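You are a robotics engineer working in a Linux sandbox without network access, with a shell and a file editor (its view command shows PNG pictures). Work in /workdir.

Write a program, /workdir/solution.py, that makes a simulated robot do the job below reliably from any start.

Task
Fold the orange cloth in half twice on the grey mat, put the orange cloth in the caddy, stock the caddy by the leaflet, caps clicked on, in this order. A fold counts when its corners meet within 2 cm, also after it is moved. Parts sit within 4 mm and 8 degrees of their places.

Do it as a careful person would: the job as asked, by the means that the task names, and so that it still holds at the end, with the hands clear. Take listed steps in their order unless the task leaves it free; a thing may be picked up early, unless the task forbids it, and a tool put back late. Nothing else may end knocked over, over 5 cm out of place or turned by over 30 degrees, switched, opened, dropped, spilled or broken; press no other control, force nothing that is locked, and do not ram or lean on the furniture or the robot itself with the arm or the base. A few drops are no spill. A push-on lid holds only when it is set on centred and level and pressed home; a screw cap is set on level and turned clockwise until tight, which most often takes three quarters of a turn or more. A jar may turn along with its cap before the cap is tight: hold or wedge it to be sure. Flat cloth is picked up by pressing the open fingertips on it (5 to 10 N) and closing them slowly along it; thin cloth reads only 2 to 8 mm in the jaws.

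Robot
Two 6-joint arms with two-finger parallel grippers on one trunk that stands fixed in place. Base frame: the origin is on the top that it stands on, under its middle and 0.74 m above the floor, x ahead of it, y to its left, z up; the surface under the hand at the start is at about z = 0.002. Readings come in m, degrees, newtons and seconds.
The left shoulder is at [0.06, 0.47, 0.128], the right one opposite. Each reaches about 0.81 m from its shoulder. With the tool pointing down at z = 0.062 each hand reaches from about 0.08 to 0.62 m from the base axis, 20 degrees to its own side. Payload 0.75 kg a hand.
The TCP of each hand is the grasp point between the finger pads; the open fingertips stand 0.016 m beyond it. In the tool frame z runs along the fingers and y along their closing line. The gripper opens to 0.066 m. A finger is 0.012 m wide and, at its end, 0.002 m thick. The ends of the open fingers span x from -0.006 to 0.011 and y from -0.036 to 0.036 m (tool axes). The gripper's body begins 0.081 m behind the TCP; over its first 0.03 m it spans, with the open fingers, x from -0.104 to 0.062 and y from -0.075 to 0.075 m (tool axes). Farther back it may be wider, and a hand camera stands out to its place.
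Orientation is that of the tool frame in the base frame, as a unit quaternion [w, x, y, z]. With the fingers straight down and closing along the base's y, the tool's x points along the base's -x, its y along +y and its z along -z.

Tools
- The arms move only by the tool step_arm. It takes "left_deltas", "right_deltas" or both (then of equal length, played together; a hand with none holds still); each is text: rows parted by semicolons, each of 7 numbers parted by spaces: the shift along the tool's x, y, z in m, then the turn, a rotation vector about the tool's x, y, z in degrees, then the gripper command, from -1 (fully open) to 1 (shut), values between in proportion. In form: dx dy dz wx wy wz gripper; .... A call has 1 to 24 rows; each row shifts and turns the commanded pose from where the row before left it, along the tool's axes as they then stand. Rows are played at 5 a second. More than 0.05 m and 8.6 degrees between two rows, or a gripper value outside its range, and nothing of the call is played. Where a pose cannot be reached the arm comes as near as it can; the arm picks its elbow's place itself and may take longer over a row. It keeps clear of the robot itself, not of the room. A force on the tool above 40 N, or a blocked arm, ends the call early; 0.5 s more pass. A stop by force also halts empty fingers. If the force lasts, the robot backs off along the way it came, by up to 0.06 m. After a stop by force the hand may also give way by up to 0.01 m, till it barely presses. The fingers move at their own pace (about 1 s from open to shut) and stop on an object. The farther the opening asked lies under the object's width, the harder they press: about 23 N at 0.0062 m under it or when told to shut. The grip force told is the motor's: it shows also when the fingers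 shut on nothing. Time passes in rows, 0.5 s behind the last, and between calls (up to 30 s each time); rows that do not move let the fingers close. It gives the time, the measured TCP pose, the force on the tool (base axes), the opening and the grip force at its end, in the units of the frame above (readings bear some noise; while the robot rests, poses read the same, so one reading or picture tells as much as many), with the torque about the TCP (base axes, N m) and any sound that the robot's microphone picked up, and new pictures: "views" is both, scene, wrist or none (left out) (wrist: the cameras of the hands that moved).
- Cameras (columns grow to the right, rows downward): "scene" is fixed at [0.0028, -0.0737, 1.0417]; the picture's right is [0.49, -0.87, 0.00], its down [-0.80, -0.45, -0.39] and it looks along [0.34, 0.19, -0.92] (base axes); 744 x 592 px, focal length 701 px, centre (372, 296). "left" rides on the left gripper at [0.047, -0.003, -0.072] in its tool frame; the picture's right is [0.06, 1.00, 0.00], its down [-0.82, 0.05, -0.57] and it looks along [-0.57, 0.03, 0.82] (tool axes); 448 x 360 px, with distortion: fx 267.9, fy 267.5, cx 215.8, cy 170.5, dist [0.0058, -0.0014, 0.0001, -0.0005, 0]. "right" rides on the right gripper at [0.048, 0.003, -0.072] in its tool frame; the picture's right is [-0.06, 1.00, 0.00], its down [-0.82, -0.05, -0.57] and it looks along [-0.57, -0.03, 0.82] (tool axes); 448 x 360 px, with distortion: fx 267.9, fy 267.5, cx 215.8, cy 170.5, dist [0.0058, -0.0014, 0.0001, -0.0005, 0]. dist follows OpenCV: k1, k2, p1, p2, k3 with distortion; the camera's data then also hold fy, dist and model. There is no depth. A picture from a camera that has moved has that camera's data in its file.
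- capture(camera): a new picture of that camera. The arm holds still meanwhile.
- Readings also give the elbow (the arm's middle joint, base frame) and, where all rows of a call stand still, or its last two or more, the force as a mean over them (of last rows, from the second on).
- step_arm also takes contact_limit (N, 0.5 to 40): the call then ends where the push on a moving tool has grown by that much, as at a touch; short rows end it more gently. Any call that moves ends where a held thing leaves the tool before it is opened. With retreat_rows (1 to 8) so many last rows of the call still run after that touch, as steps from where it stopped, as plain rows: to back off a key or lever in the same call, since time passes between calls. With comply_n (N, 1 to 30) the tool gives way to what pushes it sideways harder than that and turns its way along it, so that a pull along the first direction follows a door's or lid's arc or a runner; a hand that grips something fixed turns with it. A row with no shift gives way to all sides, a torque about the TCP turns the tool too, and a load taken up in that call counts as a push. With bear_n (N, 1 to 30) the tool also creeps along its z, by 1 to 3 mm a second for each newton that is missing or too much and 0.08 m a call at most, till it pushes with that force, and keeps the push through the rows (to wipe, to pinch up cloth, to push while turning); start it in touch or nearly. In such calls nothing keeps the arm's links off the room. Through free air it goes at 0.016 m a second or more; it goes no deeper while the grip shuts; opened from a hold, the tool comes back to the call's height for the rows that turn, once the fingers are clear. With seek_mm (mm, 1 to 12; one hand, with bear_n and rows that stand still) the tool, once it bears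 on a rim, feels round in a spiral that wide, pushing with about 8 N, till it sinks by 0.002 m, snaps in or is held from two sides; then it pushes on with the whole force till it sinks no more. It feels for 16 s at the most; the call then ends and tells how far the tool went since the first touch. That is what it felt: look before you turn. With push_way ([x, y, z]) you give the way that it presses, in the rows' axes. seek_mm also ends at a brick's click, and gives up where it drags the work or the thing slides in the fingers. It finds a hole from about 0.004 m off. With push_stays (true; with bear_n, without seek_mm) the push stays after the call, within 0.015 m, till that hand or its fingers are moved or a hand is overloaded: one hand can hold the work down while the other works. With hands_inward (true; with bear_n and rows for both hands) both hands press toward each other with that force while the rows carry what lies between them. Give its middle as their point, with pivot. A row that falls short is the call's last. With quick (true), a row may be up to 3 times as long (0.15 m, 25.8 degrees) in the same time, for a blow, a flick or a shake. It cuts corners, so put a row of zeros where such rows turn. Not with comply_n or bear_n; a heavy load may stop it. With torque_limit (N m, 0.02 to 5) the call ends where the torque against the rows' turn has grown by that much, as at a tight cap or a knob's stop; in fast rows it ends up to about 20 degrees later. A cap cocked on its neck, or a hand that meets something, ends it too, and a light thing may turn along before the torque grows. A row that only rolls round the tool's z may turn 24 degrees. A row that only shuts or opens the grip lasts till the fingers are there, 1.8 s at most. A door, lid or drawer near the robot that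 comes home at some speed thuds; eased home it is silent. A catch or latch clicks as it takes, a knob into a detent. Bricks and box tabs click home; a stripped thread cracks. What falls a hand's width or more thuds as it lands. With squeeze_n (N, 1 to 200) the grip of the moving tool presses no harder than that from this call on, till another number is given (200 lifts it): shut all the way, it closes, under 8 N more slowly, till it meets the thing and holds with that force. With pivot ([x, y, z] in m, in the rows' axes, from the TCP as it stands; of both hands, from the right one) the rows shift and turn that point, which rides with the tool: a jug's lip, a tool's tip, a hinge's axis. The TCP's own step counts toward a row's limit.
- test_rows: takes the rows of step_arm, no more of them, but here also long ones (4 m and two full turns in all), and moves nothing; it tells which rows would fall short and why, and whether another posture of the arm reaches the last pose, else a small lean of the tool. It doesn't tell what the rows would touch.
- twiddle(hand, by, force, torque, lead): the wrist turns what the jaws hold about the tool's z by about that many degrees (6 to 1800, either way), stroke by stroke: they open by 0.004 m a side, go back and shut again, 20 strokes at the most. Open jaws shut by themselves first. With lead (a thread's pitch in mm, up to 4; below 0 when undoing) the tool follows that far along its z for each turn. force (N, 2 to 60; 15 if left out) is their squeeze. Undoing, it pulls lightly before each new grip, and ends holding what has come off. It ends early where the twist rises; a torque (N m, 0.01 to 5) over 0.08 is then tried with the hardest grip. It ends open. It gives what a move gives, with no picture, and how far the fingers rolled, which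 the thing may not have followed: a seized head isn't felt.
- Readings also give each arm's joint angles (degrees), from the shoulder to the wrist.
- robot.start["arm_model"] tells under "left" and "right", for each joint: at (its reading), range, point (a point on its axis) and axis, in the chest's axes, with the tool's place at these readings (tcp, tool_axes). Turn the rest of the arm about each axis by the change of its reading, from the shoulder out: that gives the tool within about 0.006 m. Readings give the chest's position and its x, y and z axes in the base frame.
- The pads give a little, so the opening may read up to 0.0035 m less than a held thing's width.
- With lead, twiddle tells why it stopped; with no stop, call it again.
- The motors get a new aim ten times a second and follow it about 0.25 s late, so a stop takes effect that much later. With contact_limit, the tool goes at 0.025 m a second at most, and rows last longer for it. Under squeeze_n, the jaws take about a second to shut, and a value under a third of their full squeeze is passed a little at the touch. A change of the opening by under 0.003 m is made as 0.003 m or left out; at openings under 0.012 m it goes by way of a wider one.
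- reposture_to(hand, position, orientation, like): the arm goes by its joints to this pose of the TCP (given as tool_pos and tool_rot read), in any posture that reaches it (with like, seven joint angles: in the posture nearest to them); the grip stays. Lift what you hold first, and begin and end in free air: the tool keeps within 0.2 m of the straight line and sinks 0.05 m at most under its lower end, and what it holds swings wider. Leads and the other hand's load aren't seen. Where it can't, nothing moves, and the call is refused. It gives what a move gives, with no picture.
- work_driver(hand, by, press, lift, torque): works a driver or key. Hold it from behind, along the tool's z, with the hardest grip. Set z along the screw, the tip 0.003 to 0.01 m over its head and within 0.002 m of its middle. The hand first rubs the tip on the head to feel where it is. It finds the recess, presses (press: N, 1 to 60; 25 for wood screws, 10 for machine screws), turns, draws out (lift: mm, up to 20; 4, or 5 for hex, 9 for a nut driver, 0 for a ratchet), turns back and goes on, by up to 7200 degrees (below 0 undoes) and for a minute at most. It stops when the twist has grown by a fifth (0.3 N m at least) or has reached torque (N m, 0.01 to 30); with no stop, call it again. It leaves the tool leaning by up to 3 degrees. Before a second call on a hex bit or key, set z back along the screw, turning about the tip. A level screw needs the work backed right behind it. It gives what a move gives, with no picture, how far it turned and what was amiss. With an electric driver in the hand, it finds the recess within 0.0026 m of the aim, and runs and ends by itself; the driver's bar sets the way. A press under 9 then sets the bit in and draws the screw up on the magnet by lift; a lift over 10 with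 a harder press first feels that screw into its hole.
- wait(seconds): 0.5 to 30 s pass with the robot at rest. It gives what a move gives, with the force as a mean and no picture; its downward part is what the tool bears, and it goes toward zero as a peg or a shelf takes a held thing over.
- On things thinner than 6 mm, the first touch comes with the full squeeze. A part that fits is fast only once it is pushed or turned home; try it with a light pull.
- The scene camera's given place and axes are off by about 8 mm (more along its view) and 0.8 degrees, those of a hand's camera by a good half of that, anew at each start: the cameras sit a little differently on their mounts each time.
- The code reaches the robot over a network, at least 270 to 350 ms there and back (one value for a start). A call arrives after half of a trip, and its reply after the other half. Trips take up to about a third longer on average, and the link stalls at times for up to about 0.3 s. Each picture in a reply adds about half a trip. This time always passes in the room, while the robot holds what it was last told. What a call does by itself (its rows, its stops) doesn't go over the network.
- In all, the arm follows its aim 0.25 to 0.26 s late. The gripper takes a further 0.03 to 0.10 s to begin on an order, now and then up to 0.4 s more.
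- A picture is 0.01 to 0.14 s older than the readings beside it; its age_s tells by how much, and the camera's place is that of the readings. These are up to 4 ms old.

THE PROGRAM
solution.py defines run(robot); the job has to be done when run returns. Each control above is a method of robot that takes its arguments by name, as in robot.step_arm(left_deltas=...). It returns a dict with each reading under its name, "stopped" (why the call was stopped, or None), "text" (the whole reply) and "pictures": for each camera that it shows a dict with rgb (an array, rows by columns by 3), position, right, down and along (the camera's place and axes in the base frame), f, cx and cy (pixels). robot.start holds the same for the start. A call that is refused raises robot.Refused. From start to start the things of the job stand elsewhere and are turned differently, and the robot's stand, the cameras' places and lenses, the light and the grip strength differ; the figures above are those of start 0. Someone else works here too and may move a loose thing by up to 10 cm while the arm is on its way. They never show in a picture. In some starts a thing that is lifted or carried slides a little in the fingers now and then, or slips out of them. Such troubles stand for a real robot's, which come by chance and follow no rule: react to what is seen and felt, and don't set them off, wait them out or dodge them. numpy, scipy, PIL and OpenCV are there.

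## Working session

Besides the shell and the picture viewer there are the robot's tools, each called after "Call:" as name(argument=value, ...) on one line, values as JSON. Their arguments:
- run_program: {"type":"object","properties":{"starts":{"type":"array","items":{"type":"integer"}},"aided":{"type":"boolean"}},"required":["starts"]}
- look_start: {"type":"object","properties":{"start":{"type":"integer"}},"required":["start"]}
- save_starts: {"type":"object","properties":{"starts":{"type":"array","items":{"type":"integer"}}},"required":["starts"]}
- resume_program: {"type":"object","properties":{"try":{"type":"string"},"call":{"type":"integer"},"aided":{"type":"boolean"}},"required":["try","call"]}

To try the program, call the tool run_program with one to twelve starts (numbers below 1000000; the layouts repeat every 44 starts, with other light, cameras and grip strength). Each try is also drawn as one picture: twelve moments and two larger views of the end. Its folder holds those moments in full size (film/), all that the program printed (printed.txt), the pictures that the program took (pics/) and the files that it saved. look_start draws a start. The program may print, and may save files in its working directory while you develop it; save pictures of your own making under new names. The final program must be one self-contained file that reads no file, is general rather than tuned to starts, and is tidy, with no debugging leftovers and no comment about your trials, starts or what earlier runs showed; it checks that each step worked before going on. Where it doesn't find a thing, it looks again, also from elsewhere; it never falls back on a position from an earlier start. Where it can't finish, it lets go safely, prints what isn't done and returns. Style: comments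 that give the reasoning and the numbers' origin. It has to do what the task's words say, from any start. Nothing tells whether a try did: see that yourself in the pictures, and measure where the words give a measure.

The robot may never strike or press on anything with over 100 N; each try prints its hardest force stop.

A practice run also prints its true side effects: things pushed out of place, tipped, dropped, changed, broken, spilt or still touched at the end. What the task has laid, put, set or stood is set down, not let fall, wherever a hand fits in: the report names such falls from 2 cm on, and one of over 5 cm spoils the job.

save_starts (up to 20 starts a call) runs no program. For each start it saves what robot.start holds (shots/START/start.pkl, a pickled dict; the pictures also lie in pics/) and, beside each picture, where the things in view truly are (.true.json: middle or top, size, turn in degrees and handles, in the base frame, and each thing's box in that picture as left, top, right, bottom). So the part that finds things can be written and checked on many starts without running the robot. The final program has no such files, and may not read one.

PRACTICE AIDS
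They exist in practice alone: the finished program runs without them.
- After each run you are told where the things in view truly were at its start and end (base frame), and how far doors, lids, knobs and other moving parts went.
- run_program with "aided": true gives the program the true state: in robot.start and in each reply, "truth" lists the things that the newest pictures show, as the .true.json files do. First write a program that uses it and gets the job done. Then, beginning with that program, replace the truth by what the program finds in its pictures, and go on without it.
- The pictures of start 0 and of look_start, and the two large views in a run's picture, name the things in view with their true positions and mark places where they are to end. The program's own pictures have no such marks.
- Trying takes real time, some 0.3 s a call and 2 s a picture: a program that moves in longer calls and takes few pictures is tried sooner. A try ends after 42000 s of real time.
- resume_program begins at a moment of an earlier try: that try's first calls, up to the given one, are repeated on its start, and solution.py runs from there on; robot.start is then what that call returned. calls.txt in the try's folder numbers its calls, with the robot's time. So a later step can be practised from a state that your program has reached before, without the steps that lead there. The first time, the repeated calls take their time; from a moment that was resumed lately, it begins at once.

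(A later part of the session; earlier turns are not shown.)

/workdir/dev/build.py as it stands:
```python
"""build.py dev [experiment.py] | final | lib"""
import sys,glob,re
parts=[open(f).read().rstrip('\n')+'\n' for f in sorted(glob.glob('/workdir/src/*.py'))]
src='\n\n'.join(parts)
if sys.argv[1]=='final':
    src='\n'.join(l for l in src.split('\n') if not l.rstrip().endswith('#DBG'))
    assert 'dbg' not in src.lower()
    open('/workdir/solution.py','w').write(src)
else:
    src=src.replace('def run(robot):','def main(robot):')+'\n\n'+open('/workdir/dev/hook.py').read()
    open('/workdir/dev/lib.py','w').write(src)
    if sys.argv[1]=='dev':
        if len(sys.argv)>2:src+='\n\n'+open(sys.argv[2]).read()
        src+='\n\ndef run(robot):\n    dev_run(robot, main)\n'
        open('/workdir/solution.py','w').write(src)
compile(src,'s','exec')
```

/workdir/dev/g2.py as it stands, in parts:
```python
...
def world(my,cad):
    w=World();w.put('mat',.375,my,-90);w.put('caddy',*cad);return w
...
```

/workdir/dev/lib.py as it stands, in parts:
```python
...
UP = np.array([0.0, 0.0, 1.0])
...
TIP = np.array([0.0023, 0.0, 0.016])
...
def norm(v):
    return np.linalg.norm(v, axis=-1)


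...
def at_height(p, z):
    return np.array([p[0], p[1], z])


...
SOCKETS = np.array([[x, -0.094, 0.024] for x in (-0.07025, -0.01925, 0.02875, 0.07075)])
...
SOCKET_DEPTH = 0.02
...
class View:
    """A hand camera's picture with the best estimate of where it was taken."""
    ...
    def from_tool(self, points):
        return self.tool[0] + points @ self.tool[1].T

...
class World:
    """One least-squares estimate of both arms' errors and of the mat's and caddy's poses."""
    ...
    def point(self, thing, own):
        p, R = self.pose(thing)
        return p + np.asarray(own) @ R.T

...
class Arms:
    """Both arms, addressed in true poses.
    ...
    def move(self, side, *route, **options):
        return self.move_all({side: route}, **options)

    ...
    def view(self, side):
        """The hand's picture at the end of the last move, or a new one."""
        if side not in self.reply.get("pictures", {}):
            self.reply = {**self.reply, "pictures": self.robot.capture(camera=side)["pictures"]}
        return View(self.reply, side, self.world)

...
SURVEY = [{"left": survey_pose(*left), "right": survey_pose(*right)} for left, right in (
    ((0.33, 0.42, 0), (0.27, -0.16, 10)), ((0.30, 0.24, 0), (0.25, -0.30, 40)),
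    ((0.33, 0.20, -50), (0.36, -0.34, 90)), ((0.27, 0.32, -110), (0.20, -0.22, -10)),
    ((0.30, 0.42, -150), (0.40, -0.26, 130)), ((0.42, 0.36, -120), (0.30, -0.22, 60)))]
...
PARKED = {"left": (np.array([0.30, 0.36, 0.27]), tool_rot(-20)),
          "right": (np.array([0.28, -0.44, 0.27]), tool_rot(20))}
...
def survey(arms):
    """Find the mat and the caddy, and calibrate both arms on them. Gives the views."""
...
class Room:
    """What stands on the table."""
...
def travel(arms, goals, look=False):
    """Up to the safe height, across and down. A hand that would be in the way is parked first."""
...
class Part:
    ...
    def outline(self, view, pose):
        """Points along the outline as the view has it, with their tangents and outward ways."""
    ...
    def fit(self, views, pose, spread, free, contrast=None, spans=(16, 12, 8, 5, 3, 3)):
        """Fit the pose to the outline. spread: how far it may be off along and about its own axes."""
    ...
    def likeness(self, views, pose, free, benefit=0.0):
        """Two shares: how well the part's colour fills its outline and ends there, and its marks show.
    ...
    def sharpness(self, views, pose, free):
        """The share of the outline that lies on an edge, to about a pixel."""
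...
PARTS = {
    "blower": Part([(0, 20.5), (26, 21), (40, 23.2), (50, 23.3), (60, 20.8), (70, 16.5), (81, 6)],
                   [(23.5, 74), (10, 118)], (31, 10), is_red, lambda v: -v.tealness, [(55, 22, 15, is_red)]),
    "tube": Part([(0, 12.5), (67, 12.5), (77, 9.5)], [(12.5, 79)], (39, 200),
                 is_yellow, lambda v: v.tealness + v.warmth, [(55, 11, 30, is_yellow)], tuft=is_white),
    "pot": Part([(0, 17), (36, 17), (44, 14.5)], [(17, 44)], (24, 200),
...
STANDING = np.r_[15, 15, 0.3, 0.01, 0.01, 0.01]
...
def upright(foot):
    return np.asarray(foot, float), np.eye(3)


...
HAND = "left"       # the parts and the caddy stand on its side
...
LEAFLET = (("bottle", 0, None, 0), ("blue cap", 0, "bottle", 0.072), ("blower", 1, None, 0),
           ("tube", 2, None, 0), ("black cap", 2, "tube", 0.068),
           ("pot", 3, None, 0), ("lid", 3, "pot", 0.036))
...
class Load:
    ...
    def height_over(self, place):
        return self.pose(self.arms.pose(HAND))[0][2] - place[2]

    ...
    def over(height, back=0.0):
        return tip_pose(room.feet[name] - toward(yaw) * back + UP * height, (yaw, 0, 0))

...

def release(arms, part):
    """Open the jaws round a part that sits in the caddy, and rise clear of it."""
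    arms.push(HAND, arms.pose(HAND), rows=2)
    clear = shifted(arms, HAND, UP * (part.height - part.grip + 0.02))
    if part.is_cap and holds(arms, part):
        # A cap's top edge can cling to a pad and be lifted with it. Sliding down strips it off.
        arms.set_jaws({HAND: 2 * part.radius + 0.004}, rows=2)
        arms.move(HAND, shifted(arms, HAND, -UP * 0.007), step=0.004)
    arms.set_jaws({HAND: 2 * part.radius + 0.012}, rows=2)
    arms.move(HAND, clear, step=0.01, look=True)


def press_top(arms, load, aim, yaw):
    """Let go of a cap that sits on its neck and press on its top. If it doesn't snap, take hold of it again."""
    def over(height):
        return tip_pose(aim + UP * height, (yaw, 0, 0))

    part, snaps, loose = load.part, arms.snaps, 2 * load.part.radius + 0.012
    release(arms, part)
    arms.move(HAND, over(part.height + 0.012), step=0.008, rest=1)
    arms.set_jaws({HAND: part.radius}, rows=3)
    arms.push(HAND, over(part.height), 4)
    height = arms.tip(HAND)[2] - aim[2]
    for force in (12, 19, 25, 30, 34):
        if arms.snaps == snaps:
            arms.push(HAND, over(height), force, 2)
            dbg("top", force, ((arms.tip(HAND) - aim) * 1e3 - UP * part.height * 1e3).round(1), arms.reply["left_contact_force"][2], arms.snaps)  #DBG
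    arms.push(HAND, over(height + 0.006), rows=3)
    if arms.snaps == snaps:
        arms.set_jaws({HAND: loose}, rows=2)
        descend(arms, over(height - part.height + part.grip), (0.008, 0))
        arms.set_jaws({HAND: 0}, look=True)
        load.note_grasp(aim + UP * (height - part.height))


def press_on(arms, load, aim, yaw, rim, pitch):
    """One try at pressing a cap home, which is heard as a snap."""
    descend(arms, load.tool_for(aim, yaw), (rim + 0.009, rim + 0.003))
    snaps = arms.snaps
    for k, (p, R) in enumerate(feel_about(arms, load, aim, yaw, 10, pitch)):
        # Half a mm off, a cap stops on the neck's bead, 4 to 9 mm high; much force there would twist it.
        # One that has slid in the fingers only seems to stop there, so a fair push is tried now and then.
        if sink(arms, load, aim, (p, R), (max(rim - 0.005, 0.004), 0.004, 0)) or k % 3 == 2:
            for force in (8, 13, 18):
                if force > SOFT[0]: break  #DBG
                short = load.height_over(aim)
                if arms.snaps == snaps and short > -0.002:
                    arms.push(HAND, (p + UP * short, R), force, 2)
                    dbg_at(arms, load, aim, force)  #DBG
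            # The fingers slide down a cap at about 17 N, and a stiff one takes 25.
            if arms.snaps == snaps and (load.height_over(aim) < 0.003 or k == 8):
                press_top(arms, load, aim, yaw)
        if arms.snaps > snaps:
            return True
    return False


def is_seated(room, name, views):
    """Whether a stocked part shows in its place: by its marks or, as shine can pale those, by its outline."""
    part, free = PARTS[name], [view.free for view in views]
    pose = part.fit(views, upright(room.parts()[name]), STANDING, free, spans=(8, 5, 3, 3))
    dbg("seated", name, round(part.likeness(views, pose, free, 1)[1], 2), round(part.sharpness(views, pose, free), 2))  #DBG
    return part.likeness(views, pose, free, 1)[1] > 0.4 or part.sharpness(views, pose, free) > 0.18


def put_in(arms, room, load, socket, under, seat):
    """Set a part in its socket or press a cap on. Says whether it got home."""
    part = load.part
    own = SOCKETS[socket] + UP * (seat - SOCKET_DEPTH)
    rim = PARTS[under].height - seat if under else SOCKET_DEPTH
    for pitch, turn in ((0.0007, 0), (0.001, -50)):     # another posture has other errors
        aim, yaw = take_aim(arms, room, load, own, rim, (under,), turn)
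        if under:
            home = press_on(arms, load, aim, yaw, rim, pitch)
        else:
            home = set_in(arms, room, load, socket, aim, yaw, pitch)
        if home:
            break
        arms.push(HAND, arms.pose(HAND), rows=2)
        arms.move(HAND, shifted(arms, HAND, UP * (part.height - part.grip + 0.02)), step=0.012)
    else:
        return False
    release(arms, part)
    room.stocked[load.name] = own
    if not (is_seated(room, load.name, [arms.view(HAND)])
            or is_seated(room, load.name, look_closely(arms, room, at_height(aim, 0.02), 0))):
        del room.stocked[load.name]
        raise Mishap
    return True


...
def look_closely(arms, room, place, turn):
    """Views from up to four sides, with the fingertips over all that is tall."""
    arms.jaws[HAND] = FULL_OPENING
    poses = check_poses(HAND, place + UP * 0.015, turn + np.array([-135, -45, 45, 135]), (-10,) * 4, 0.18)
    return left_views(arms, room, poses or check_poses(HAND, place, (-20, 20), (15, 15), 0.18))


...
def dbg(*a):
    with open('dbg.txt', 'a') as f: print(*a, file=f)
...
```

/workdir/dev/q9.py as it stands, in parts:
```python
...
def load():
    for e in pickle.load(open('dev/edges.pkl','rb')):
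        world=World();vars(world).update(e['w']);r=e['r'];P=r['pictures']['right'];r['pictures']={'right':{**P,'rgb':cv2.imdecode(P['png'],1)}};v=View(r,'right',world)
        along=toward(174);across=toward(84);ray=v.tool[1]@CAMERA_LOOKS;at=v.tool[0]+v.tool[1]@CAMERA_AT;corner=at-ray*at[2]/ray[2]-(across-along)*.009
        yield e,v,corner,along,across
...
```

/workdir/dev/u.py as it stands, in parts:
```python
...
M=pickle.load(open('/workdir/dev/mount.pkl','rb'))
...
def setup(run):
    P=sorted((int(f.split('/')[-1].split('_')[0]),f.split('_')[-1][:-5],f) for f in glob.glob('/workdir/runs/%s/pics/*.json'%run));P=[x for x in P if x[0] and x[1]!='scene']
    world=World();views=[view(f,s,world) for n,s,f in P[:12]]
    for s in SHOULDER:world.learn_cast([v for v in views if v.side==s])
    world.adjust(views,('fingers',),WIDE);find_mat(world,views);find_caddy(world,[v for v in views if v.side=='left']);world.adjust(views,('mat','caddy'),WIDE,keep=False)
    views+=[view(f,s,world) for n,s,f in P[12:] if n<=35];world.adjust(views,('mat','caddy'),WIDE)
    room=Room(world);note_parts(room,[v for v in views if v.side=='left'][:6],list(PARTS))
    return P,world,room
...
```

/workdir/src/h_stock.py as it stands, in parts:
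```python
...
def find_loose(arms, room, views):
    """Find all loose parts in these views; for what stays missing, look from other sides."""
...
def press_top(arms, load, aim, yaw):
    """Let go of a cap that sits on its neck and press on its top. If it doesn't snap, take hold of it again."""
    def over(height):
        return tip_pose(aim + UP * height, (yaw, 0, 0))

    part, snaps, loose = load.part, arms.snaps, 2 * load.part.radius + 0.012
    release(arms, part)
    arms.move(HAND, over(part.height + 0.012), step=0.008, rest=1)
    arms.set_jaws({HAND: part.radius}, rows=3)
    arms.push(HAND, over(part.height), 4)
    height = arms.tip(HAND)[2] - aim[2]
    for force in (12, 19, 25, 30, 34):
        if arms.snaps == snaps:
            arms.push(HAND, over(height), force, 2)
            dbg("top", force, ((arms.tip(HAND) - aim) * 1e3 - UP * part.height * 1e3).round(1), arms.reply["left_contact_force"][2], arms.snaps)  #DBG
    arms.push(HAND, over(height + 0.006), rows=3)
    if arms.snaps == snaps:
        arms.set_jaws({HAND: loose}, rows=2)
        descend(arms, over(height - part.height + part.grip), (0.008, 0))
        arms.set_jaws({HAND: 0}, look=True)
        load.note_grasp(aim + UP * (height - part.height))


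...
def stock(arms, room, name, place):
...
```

```bash
cd /workdir && python - <<'E'
p='src/h_stock.py';s=open(p).read()
def sub(a,b):
    global s
    assert s.count(a)==1,(a,s.count(a));s=s.replace(a,b)
i=s.index('def is_seated(');j=s.index('def put_in(');s=s[:i]+s[j:]
sub('def press_top(arms, load, aim, yaw):','''def is_seated(part, foot, views):
    """Whether a part shows in its place: by its marks or, as shine can pale those, by its outline."""
    free = [view.free for view in views]
    pose = part.fit(views, upright(foot), STANDING, free, spans=(8, 5, 3, 3))
    dbg("seated", part.height, round(part.likeness(views, pose, free, 1)[1], 2), round(part.sharpness(views, pose, free), 2))  #DBG
    return part.likeness(views, pose, free, 1)[1] > 0.4 or part.sharpness(views, pose, free) > 0.18


def press_top(arms, room, load, aim, yaw):''')
sub('''    release(arms, part)
    arms.move(HAND, over(part.height + 0.012), step=0.008, rest=1)
''','''    release(arms, part)
    if not is_seated(part, aim, [arms.view(HAND)]):     # the bare neck would feel like it in the jaws
        if not is_seated(part, aim, look_closely(arms, room, at_height(aim, 0.02), 0)):
            raise Mishap
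        arms.jaws[HAND] = loose
        travel(arms, {HAND: over(part.height + 0.02)})
    arms.move(HAND, over(part.height + 0.012), step=0.008, rest=1)
''')
sub('def press_on(arms, load,','def press_on(arms, room, load,')
sub('home = press_on(arms, load,','home = press_on(arms, room, load,')
sub('''            # The fingers slide down a cap at about 17 N, and a stiff one takes 25.
            if arms.snaps == snaps and (load.height_over(aim) < 0.003 or k == 8):
                press_top(arms, load, aim, yaw)
''','''            # The fingers slide down a cap at about 17 N, and a stiff one takes 25. It may be let go only
            # with the neck inside it: on the edge of the shortest neck it reads over 6 mm high, and would fall.
            if arms.snaps == snaps and load.height_over(aim) < (0.003 if k < 8 else 0.005):
                press_top(arms, room, load, aim, yaw)
''')
sub('''    room.stocked[load.name] = own
    if not (is_seated(room, load.name, [arms.view(HAND)])
            or is_seated(room, load.name, look_closely(arms, room, at_height(aim, 0.02), 0))):
        del room.stocked[load.name]
        raise Mishap
    return True
''','''    foot = room.world.point("caddy", own)
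    if not (is_seated(part, foot, [arms.view(HAND)])
            or is_seated(part, foot, look_closely(arms, room, at_height(aim, 0.02), 0))):
        raise Mishap
    room.stocked[load.name] = own
    return True
''')
open(p,'w').write(s)
E
grep -n "def parts" -A5 src/d_room.py; grep -n "is_seated\|\.stocked" src/*.py | cut -c1-150; sed -n 46,71p src/h_stock.py; python dev/build.py lib
cat > dev/r333.py <<'E'
import sys;sys.path.insert(0,'/workdir/dev')
from u import *
import lib
run=sys.argv[1];P,world,room=setup(run)
def V(f,op):
    j=json.load(open(f));A=np.array([j['right'],j['down'],j['along']]).T;R=Rotation.from_matrix(A@M['left'][1].T);p=j['position']-R.as_matrix()@M['left'][0]
    return View({'pictures':{'left':{**j,'rgb':cv2.imread(f[:-5]+'.png')[...,::-1]}},'left_opening':op,'left_tool_pos':p,'left_tool_rot':np.roll(R.as_quat(),1)},'left',world)
L=[(n,f) for n,s,f in P if s=='left' and n>150];out=[]
for (m,_),(n,f) in zip(L,L[1:]):
    if n-m<5:continue
    for name,so,un,se in LEAFLET:
        if not un:continue
        part=PARTS[name];foot=world.point('caddy',SOCKETS[so]+UP*(se-SOCKET_DEPTH));v=V(f,2*part.radius+.012);d=v.from_tool(TIP)-foot
        if norm(d[:2])<.012 and .02<d[2]<.07:
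            pose=part.fit([v],upright(foot),STANDING,[v.free],spans=(8,5,3,3))
            out.append('%d:%s h%.0f %.2f/%.2f %s'%(n,name[:4],(d[2]-part.height)*1e3,part.likeness([v],pose,[v.free],1)[1],part.sharpness([v],pose,[v.free]),'YN'[not is_seated(part,foot,[v])]))
print(run[-3:],' | '.join(out))
E
nproc; time (for s in 326 327 328 329 330 331 332 333 334 335; do echo 191_start$s; done | timeout 150 xargs -P 4 -n1 python dev/r333.py)
```

```text
69:    def parts(self):
70-        return {**self.feet, **{name: self.world.point("caddy", own) for name, own in self.stocked.items()}}
71-
72-    def trust(self, name, place):
73-        """What a likeness here is worth: shade can pass for a dark cap, so each miss halves it."""
74-        return 0.5 ** sum(other == name and norm((place - at)[:2]) < 0.015 for other, at in self.misses)
src/d_room.py:66:        self.feet, self.stocked = {}, {}    # of the parts: on the table, and in the caddy's frame
src/d_room.py:70:        return {**self.feet, **{name: self.world.point("caddy", own) for name, own in self.stocked.items()}}
src/h_stock.py:48:    loose = [name for name in PARTS if name not in room.stocked]
src/h_stock.py:306:def is_seated(part, foot, views):
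src/h_stock.py:321:    if not is_seated(part, aim, [arms.view(HAND)]):     # the bare neck would feel like it in the jaws
src/h_stock.py:322:        if not is_seated(part, aim, look_closely(arms, room, at_height(aim, 0.02), 0)):
src/h_stock.py:384:    if not (is_seated(part, foot, [arms.view(HAND)])
src/h_stock.py:385:            or is_seated(part, foot, look_closely(arms, room, at_height(aim, 0.02), 0))):
src/h_stock.py:387:    room.stocked[load.name] = own
src/h_stock.py:522:    dbg_tag(name); dbg_save("pre" + name.replace(" ", ""), arms, feet=room.feet, stocked=room.stocked)  #DBG
def find_loose(arms, room, views):
    """Find all loose parts in these views; for what stays missing, look from other sides."""
    loose = [name for name in PARTS if name not in room.stocked]
    note_parts(room, views, loose)
    missing = [name for name in loose if name not in room.feet]
    if missing:
        views = views + left_views(arms, room, ELSEWHERE)
        note_parts(room, views, missing)
    dbg("found", {n: (f[:2] * 1e3).round().astype(int).tolist() for n, f in room.feet.items()})  #DBG
    return views


def look_round(arms, room):
    arms.jaws[HAND] = FULL_OPENING
    return find_loose(arms, room, seek_caddy(arms, room))


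def seek_caddy(arms, room, load=None):
    views = []
    for poses in ([pair[HAND] for pair in SURVEY], ELSEWHERE):
        views += left_views(arms, room, poses, load)
        if caddy_in_place(room.world, views) or find_caddy(room.world, views):
            return views
    raise Trouble("the caddy was not found")


2
328 302:blue h13 0.05/0.01 N | 326:blue h14 1.00/0.73 Y | 358:blac h12 0.10/0.11 N | 379:blac h18 0.74/0.37 Y | 394:lid h11 0.79/0.15 Y | 414:lid h19 1.00/0.26 Y
329 260:blue h13 0.05/0.03 N | 284:blue h19 1.00/0.68 Y | 316:blac h13 0.05/0.14 N | 338:blac h20 1.00/0.57 Y | 354:lid h10 0.79/0.19 Y | 380:lid h16 1.00/0.36 Y
327 380:blue h13 0.05/0.08 N | 403:blue h18 1.00/0.52 Y | 436:blac h12 0.05/0.15 N | 457:blac h16 1.00/0.35 Y | 472:lid h7 0.74/0.04 Y | 531:lid h16 1.00/0.25 Y | 538:lid h32 1.00/0.26 Y
326 289:blue h14 0.05/0.00 N | 319:blue h17 1.00/0.74 Y | 353:blac h17 0.05/0.23 Y | 380:blac h22 0.05/0.36 Y | 402:lid h13 0.79/0.11 Y | 425:lid h22 1.00/0.48 Y
331 271:blue h12 0.05/0.03 N | 300:blue h15 1.00/0.57 Y | 337:blac h10 0.05/0.13 N | 358:blac h17 1.00/0.35 Y | 376:lid h13 0.68/0.03 Y | 404:lid h16 1.00/0.20 Y
330 331:blue h20 0.05/0.03 N | 352:blue h17 1.00/0.65 Y | 388:blac h17 0.05/0.21 Y | 411:blac h18 1.00/0.50 Y | 460:lid h14 0.58/0.14 Y | 485:lid h19 1.00/0.27 Y
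333 361:blue h16 0.05/0.07 N | 383:blue h18 1.00/0.64 Y | 414:blac h14 0.05/0.19 Y | 443:blac h19 1.00/0.49 Y | 478:lid h12 0.52/0.13 Y | 515:lid h15 1.00/0.30 Y
332 257:blue h14 0.05/0.03 N | 279:blue h19 1.00/0.58 Y | 327:blac h13 0.05/0.11 N | 395:blac h28 0.10/0.17 N | 420:blac h17 0.10/0.16 N | 483:blac h14 0.05/0.05 N | 508:blac h17 0.10/0.12 N
334 248:blue h13 0.05/0.04 N | 274:blue h18 1.00/0.64 Y | 310:blac h12 0.05/0.14 N | 351:blac h17 1.00/0.38 Y | 367:lid h9 0.63/0.09 Y | 390:lid h17 1.00/0.23 Y
335 260:blue h15 0.05/0.04 N | 289:blue h21 1.00/0.56 Y | 334:blac h12 0.05/0.07 N | 355:blac h18 1.00/0.47 Y | 371:lid h11 0.58/0.13 Y | 392:lid h19 1.00/0.16 Y
real	0m49.461s
user	1m36.453s
sys	0m1.071s
```

```bash
cd /workdir && python - <<'E'
p='src/h_stock.py';s=open(p).read()
def sub(a,b):
    global s
    assert s.count(a)==1,(a,s.count(a));s=s.replace(a,b)
sub('def is_seated(part, foot, views):','def is_seated(part, foot, views, marks=0.4, outline=0.18):')
sub('[1] > 0.4 or part.sharpness(views, pose, free) > 0.18','[1] > marks or part.sharpness(views, pose, free) > outline')
sub('''    part, snaps, loose = load.part,''','''    def still_on(views):
        # Measured in pictures: a bare neck gives up to 0.79 and 0.23, a cap 0.84 or 0.31 at the least.
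        return is_seated(part, aim, views, marks=0.82, outline=0.27)

    part, snaps, loose = load.part,''')
sub('''    if not is_seated(part, aim, [arms.view(HAND)]):     # the bare neck would feel like it in the jaws
        if not is_seated(part, aim, look_closely(arms, room, at_height(aim, 0.02), 0)):
''','''    if not still_on([arms.view(HAND)]):     # the jaws alone would take the bare neck for it
        if not still_on(look_closely(arms, room, at_height(aim, 0.02), 0)):
''')
open(p,'w').write(s)
E
grep -n "SOFT" dev/hook.py dev/x*.py | head -3
cat > dev/x91.py <<'E'
def main(robot):
    global take_aim, is_seated
    real_aim, real_seated, count, looks = take_aim, is_seated, {}, [0]
    def take_aim(arms, room, load, own, rim, skip, turn):     # the black cap's first aim is 6 mm off
        aim, yaw = real_aim(arms, room, load, own, rim, skip, turn)
        count[load.name] = count.get(load.name, 0) + 1
        print("aim", load.name, count[load.name])
        return (aim + [0.0055, 0.0028, 0] if (load.name, count[load.name]) == ("black cap", 1) else aim), yaw
    def is_seated(part, foot, views, **k):                    # the first look before pressing is overruled
        ok = real_seated(part, foot, views, **k); print("seated", part.height, len(views), k, ok)
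        return ok and not (k and len(views) == 1)
    SOFT[0] = 8
    arms = Arms(robot, World());room=Room(arms.world);views = survey(arms)
    find_loose(arms, room, [view for view in views if view.side == HAND][:len(SURVEY)])
    travel(arms, {"right": PARKED["right"]})
    for name, *place in LEAFLET[2:5]:stock(arms, room, name, place)
E
python dev/build.py dev dev/x91.py
```

```text
dev/hook.py:174:VAR={};SOFT=[99];RUNS=['*']
dev/x65.py:5:        SOFT[0]=8
```

Call:
run_program(starts=[332,28], aided=true)

```text
start 332: the program ran to its end; ended at 322 s after 154 calls; force stops 0; side effects: none; picture: runs/193_start332/film.png
truly, at the start (base frame, m): orange cloth middle [0.419, -0.105, 0.02], its own corners [[0.315, -0.06, 0.003], [0.377, -0.124, 0.003], [0.514, -0.199, 0.006], [0.451, 0.004, 0.004]], 34% lying open; grey mat top [0.375, -0.145, 0.002], turned -90.0 degrees; caddy top [0.446, 0.2, 0.004], turned -90.0 degrees; white spray bottle middle [0.101, 0.123, 0.048], turned 175.0 degrees; red air blower middle [0.4, 0.495, 0.059], turned 74.0 degrees; yellow swab tube middle [0.196, 0.188, 0.039], turned -151.0 degrees; green putty pot middle [0.068, 0.228, 0.022], turned 15.0 degrees; blue bottle cap middle [0.461, 0.356, 0.015], turned -6.0 degrees; black tube cap middle [0.322, 0.469, 0.009], turned -165.0 degrees; green pot lid middle [0.169, 0.343, 0.008], turned 179.0 degrees; teal cleaning caddy middle [0.415, 0.2, 0.017], turned -90.0 degrees; leaflet middle [0.644, 0.285, 0.133], turned -90.0 degrees; yellow data lead middle [0.33, -0.453, 0.002]; blue data lead middle [0.427, -0.453, 0.002]
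truly, at the end (base frame, m): orange cloth middle [0.419, -0.105, 0.02], its own corners [[0.315, -0.06, 0.003], [0.377, -0.124, 0.003], [0.514, -0.199, 0.006], [0.451, 0.004, 0.004]], 34% lying open; caddy top [0.446, 0.2, 0.004], turned -90.0 degrees; white spray bottle middle [0.101, 0.123, 0.048], turned 175.0 degrees; red air blower middle [0.321, 0.219, 0.063], turned 55.0 degrees; yellow swab tube middle [0.321, 0.17, 0.043], turned 10.0 degrees; green putty pot middle [0.068, 0.228, 0.022], turned 15.0 degrees; blue bottle cap middle [0.461, 0.356, 0.015], turned -6.0 degrees; black tube cap middle [0.321, 0.17, 0.081], turned 98.0 degrees; green pot lid middle [0.169, 0.343, 0.008], turned 179.0 degrees; teal cleaning caddy middle [0.415, 0.2, 0.017], turned -90.0 degrees; yellow data lead middle [0.33, -0.453, 0.002]; red data lead middle [0.233, -0.453, 0.002]; yellow data plug middle [0.306, -0.545, 0.004], turned 90.0 degrees; red data plug middle [0.257, -0.545, 0.004], turned 90.0 degrees; yellow data plug middle [0.354, -0.545, 0.004], turned 90.0 degrees; red data plug middle [0.209, -0.545, 0.004], turned 90.0 degrees
aim blower 1
seated 0.11800000000000001 1 {} True
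aim tube 1
seated 0.079 1 {} True
aim black cap 1
aim black cap 2
seated 0.017 1 {'marks': 0.82, 'outline': 0.27} True
seated 0.017 4 {'marks': 0.82, 'outline': 0.27} True
seated 0.017 1 {} True

start 28: the program ran to its end; ended at 333 s after 151 calls; force stops 0; side effects: none; picture: runs/193_start28/film.png
truly, at the start (base frame, m): orange cloth middle [0.42, -0.222, 0.02], its own corners [[0.317, -0.196, 0.006], [0.374, -0.253, 0.003], [0.51, -0.303, 0.005], [0.471, -0.116, 0.014]], 29% lying open; grey mat top [0.375, -0.145, 0.002], turned -90.0 degrees; caddy top [0.446, 0.2, 0.004], turned -90.0 degrees; white spray bottle middle [0.082, 0.113, 0.048], turned -115.0 degrees; red air blower middle [0.221, 0.18, 0.059], turned 69.0 degrees; yellow swab tube middle [0.444, 0.399, 0.039], turned 101.0 degrees; green putty pot middle [0.145, 0.134, 0.022], turned 16.0 degrees; blue bottle cap middle [0.386, 0.37, 0.015], turned -39.0 degrees; black tube cap middle [0.158, 0.359, 0.009], turned -80.0 degrees; green pot lid middle [0.115, 0.269, 0.008], turned 134.0 degrees; teal cleaning caddy middle [0.415, 0.2, 0.017], turned -90.0 degrees; leaflet middle [0.644, 0.285, 0.133], turned -90.0 degrees
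truly, at the end (base frame, m): orange cloth middle [0.42, -0.222, 0.02], its own corners [[0.317, -0.196, 0.006], [0.374, -0.253, 0.003], [0.51, -0.303, 0.005], [0.471, -0.116, 0.014]], 29% lying open; grey mat top [0.375, -0.145, 0.002], turned -90.0 degrees; caddy top [0.447, 0.199, 0.004], turned -90.0 degrees; white spray bottle middle [0.082, 0.113, 0.048], turned -115.0 degrees; red air blower middle [0.321, 0.216, 0.063], turned 117.0 degrees; yellow swab tube middle [0.323, 0.168, 0.043], turned -155.0 degrees; green putty pot middle [0.145, 0.134, 0.022], turned 16.0 degrees; blue bottle cap middle [0.386, 0.37, 0.015], turned -39.0 degrees; black tube cap middle [0.323, 0.168, 0.081], turned -130.0 degrees; green pot lid middle [0.115, 0.269, 0.008], turned 134.0 degrees; teal cleaning caddy middle [0.416, 0.199, 0.017], turned -90.0 degrees; red data lead middle [0.233, -0.453, 0.002]; yellow data lead middle [0.33, -0.453, 0.002]; red data plug middle [0.257, -0.545, 0.004], turned 90.0 degrees; yellow data plug middle [0.306, -0.545, 0.004], turned 90.0 degrees; yellow data plug middle [0.354, -0.545, 0.004], turned 90.0 degrees
aim blower 1
seated 0.11800000000000001 1 {} True
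aim tube 1
seated 0.079 1 {} True
aim black cap 1
aim black cap 2
seated 0.017 1 {'marks': 0.82, 'outline': 0.27} True
seated 0.017 4 {'marks': 0.82, 'outline': 0.27} True
seated 0.017 1 {} True
```

```bash
cd /workdir && python dev/build.py final; for r in runs/193_*; do echo $r; grep "^at\|^top\|^seated" $r/dbg.txt | tail -42 | cut -c1-50 | paste - - -; done; diff dev/final_190.py solution.py
```

```text
runs/193_start28
at 3 [ 0.2 -0.3 -0.1] 2.4  0	seated 0.11800000000000001 1.0 0.57	at  [ 0.7 -1.8 19. ] 3.5  0
at  [ 0.8 -2.1 13.9] 1.9  0	at 3 [-0.2 -1.2 -0.5] 9.1  0	seated 0.079 0.99 0.37
at  [-0.3  0.8  7.7] 5.2  0	at  [-1.2  1.   7.2] 11.4  0	at  [ 0.3 -0.3  7.3] 5.5  0
at  [-0.  -0.1  7. ] 11.5  0	at  [-1.6  0.6  7.5] 3.9  0	at  [-2.6  0.9  7.5] 9.5  0
at 8 [-1.4  0.   6.9] 10.5  0	at  [0.9 1.4 7.2] 0.9  0	at  [0.4 1.7 7. ] 8.4  0
at  [-0.8 -0.3  7.3] 2.1  0	at  [-1.4 -0.   7. ] 8.9  0	at  [-2.1  1.8  7.9] 2.8  0
at  [-2.4  2.   7. ] 7.5  0	at 8 [-1.9  1.2  7. ] 9.0  0	at  [ 1.2 -0.9  7.8] 1.9  0
at  [ 0.5 -0.2  7.2] 8.1  0	at  [-2.1 -1.8  7.1] 4.2  0	at  [-3.2 -1.   7.2] 10.5  0
at  [0.6 1.9 7. ] 3.3  0	at  [0.5 1.9 6.9] 7.2  0	at 8 [0.9 1.6 6.8] 10.8  0
at  [ 1.6 -1.   6.8] 3.0  0	at  [ 0.6 -0.4  7. ] 9.4  0	at  [-0.5  0.4  7.1] 5.3  0
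at  [-0.8  1.2  6.6] 7.2  0	at  [ 0.1 -0.8  7.2] 0.5  0	at  [-0.2  0.6  7.1] 6.4  0
at  [-2.5  0.9  6.7] 2.4  0	at  [-2.6  1.2  4.9] 2.7  0	at  [-2.4  0.9  0.6] 2.1  0
at 8 [-1.9  0.3 -0.7] 10.9  0	seated 0.017 1.0 0.66	seated 0.017 1.0 0.42
top 12 [ 0.5 -0.3 -0. ] 15.5 0	top 19 [ 0.2  0.3 -1.2] 23.1 1	seated 0.017 1.0 0.59
runs/193_start332
at  [ 0.3 -0.4 19.8] 1.6  0	at  [ 1.3  0.8 18.3] 0.3  0	at  [ 1.6  1.1 14.4] 1.5  0
at 3 [1.9 1.2 1.1] 6.3  0	seated 0.11800000000000001 1.0 0.55	at  [ 1.3 -1.7 18.8] 2.1  0
at  [ 2.  -1.1 14.7] 1.5  0	at 3 [ 1.1 -0.5 -0.2] 1.0  0	seated 0.079 1.0 0.42
at  [-0.1  0.6  8.8] 6.5  0	at  [-0.7 -0.2  8.9] 8.1  0	at  [-2.1 -1.5  9. ] 5.9  0
at 8 [-1.9 -1.3  8.8] 10.7  0	at  [1.5 2.3 8.6] 8.8  0	at  [-0.8 -3.   8.9] 3.9  0
at  [-2.6  3.6  8.6] 7.9  0	at 8 [-2.2  3.   8.4] 13.6  0	at  [ 0.9 -1.4  8.6] 7.5  0
at  [-2.4 -0.1  8.5] 7.4  0	at  [1.  1.9 8.7] 2.2  0	at 8 [1.5 1.  8.7] 6.2  0
at  [-0.9 -0.4  8.7] 11.8  0	at  [-1.5  0.7  8.2] 8.7  0	at  [-1.8  1.   8.2] 10.9  0
at  [ 1.9 -1.   8.8] 4.8  0	at  [-2.1  2.   8.8] 7.6  0	at 8 [-1.8  2.1  8.7] 9.8  0
at  [0.7 1.7 8.6] 2.0  0	at  [-1.7 -2.3  7.3] 1.4  0	at  [-2.  -1.9  6.1] 2.0  0
at  [-1.6 -2.4  3. ] 1.8  0	at  [-1.8  3.   3.4] -1.2  0	at  [-3.6  4.6  1.6] 7.9  0
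at 8 [-2.5  2.3  0.8] 12.1  0	seated 0.017 1.0 0.7	seated 0.017 1.0 0.45
top 12 [0.6 0.7 0.4] 14.7 0	top 19 [0.7 0.9 0.3] 19.7 0	top 25 [ 0.3  1.6 -0.6] 25.2 1
seated 0.017 1.0 0.59		
2555c2555,2562
< def press_top(arms, load, aim, yaw):
---
> def is_seated(part, foot, views, marks=0.4, outline=0.18):
>     """Whether a part shows in its place: by its marks or, as shine can pale those, by its outline."""
>     free = [view.free for view in views]
>     pose = part.fit(views, upright(foot), STANDING, free, spans=(8, 5, 3, 3))
>     return part.likeness(views, pose, free, 1)[1] > marks or part.sharpness(views, pose, free) > outline
> 
> 
> def press_top(arms, room, load, aim, yaw):
2559a2567,2570
>     def still_on(views):
>         # Measured in pictures: a bare neck gives up to 0.79 and 0.23, a cap 0.84 or 0.31 at the least.
>         return is_seated(part, aim, views, marks=0.82, outline=0.27)
> 
2561a2573,2577
>     if not still_on([arms.view(HAND)]):     # the jaws alone would take the bare neck for it
>         if not still_on(look_closely(arms, room, at_height(aim, 0.02), 0)):
>             raise Mishap
>         arms.jaws[HAND] = loose
>         travel(arms, {HAND: over(part.height + 0.02)})
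2577c2593
< def press_on(arms, load, aim, yaw, rim, pitch):
---
> def press_on(arms, room, load, aim, yaw, rim, pitch):
2589,2591c2605,2608
<             # The fingers slide down a cap at about 17 N, and a stiff one takes 25.
<             if arms.snaps == snaps and (load.height_over(aim) < 0.003 or k == 8):
<                 press_top(arms, load, aim, yaw)
---
>             # The fingers slide down a cap at about 17 N, and a stiff one takes 25. It may be let go only
>             # with the neck inside it: on the edge of the shortest neck it reads over 6 mm high, and would fall.
>             if arms.snaps == snaps and load.height_over(aim) < (0.003 if k < 8 else 0.005):
>                 press_top(arms, room, load, aim, yaw)
2597,2603d2613
< def is_seated(room, name, views):
<     """Whether a stocked part shows in its place: by its marks or, as shine can pale those, by its outline."""
<     part, free = PARTS[name], [view.free for view in views]
<     pose = part.fit(views, upright(room.parts()[name]), STANDING, free, spans=(8, 5, 3, 3))
<     return part.likeness(views, pose, free, 1)[1] > 0.4 or part.sharpness(views, pose, free) > 0.18
< 
< 
2612c2622
<             home = press_on(arms, load, aim, yaw, rim, pitch)
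---
>             home = press_on(arms, room, load, aim, yaw, rim, pitch)
2622,2625c2632,2634
<     room.stocked[load.name] = own
<     if not (is_seated(room, load.name, [arms.view(HAND)])
<             or is_seated(room, load.name, look_closely(arms, room, at_height(aim, 0.02), 0))):
<         del room.stocked[load.name]
---
>     foot = room.world.point("caddy", own)
>     if not (is_seated(part, foot, [arms.view(HAND)])
>             or is_seated(part, foot, look_closely(arms, room, at_height(aim, 0.02), 0))):
2626a2636
>     room.stocked[load.name] = own
```

```bash
cd /workdir && cp solution.py dev/final_194.py && cp -r src dev/src_194 && python -m py_compile solution.py && grep -c "DBG\|dbg\|truth\|SOFT" solution.py
```

```text
0
```

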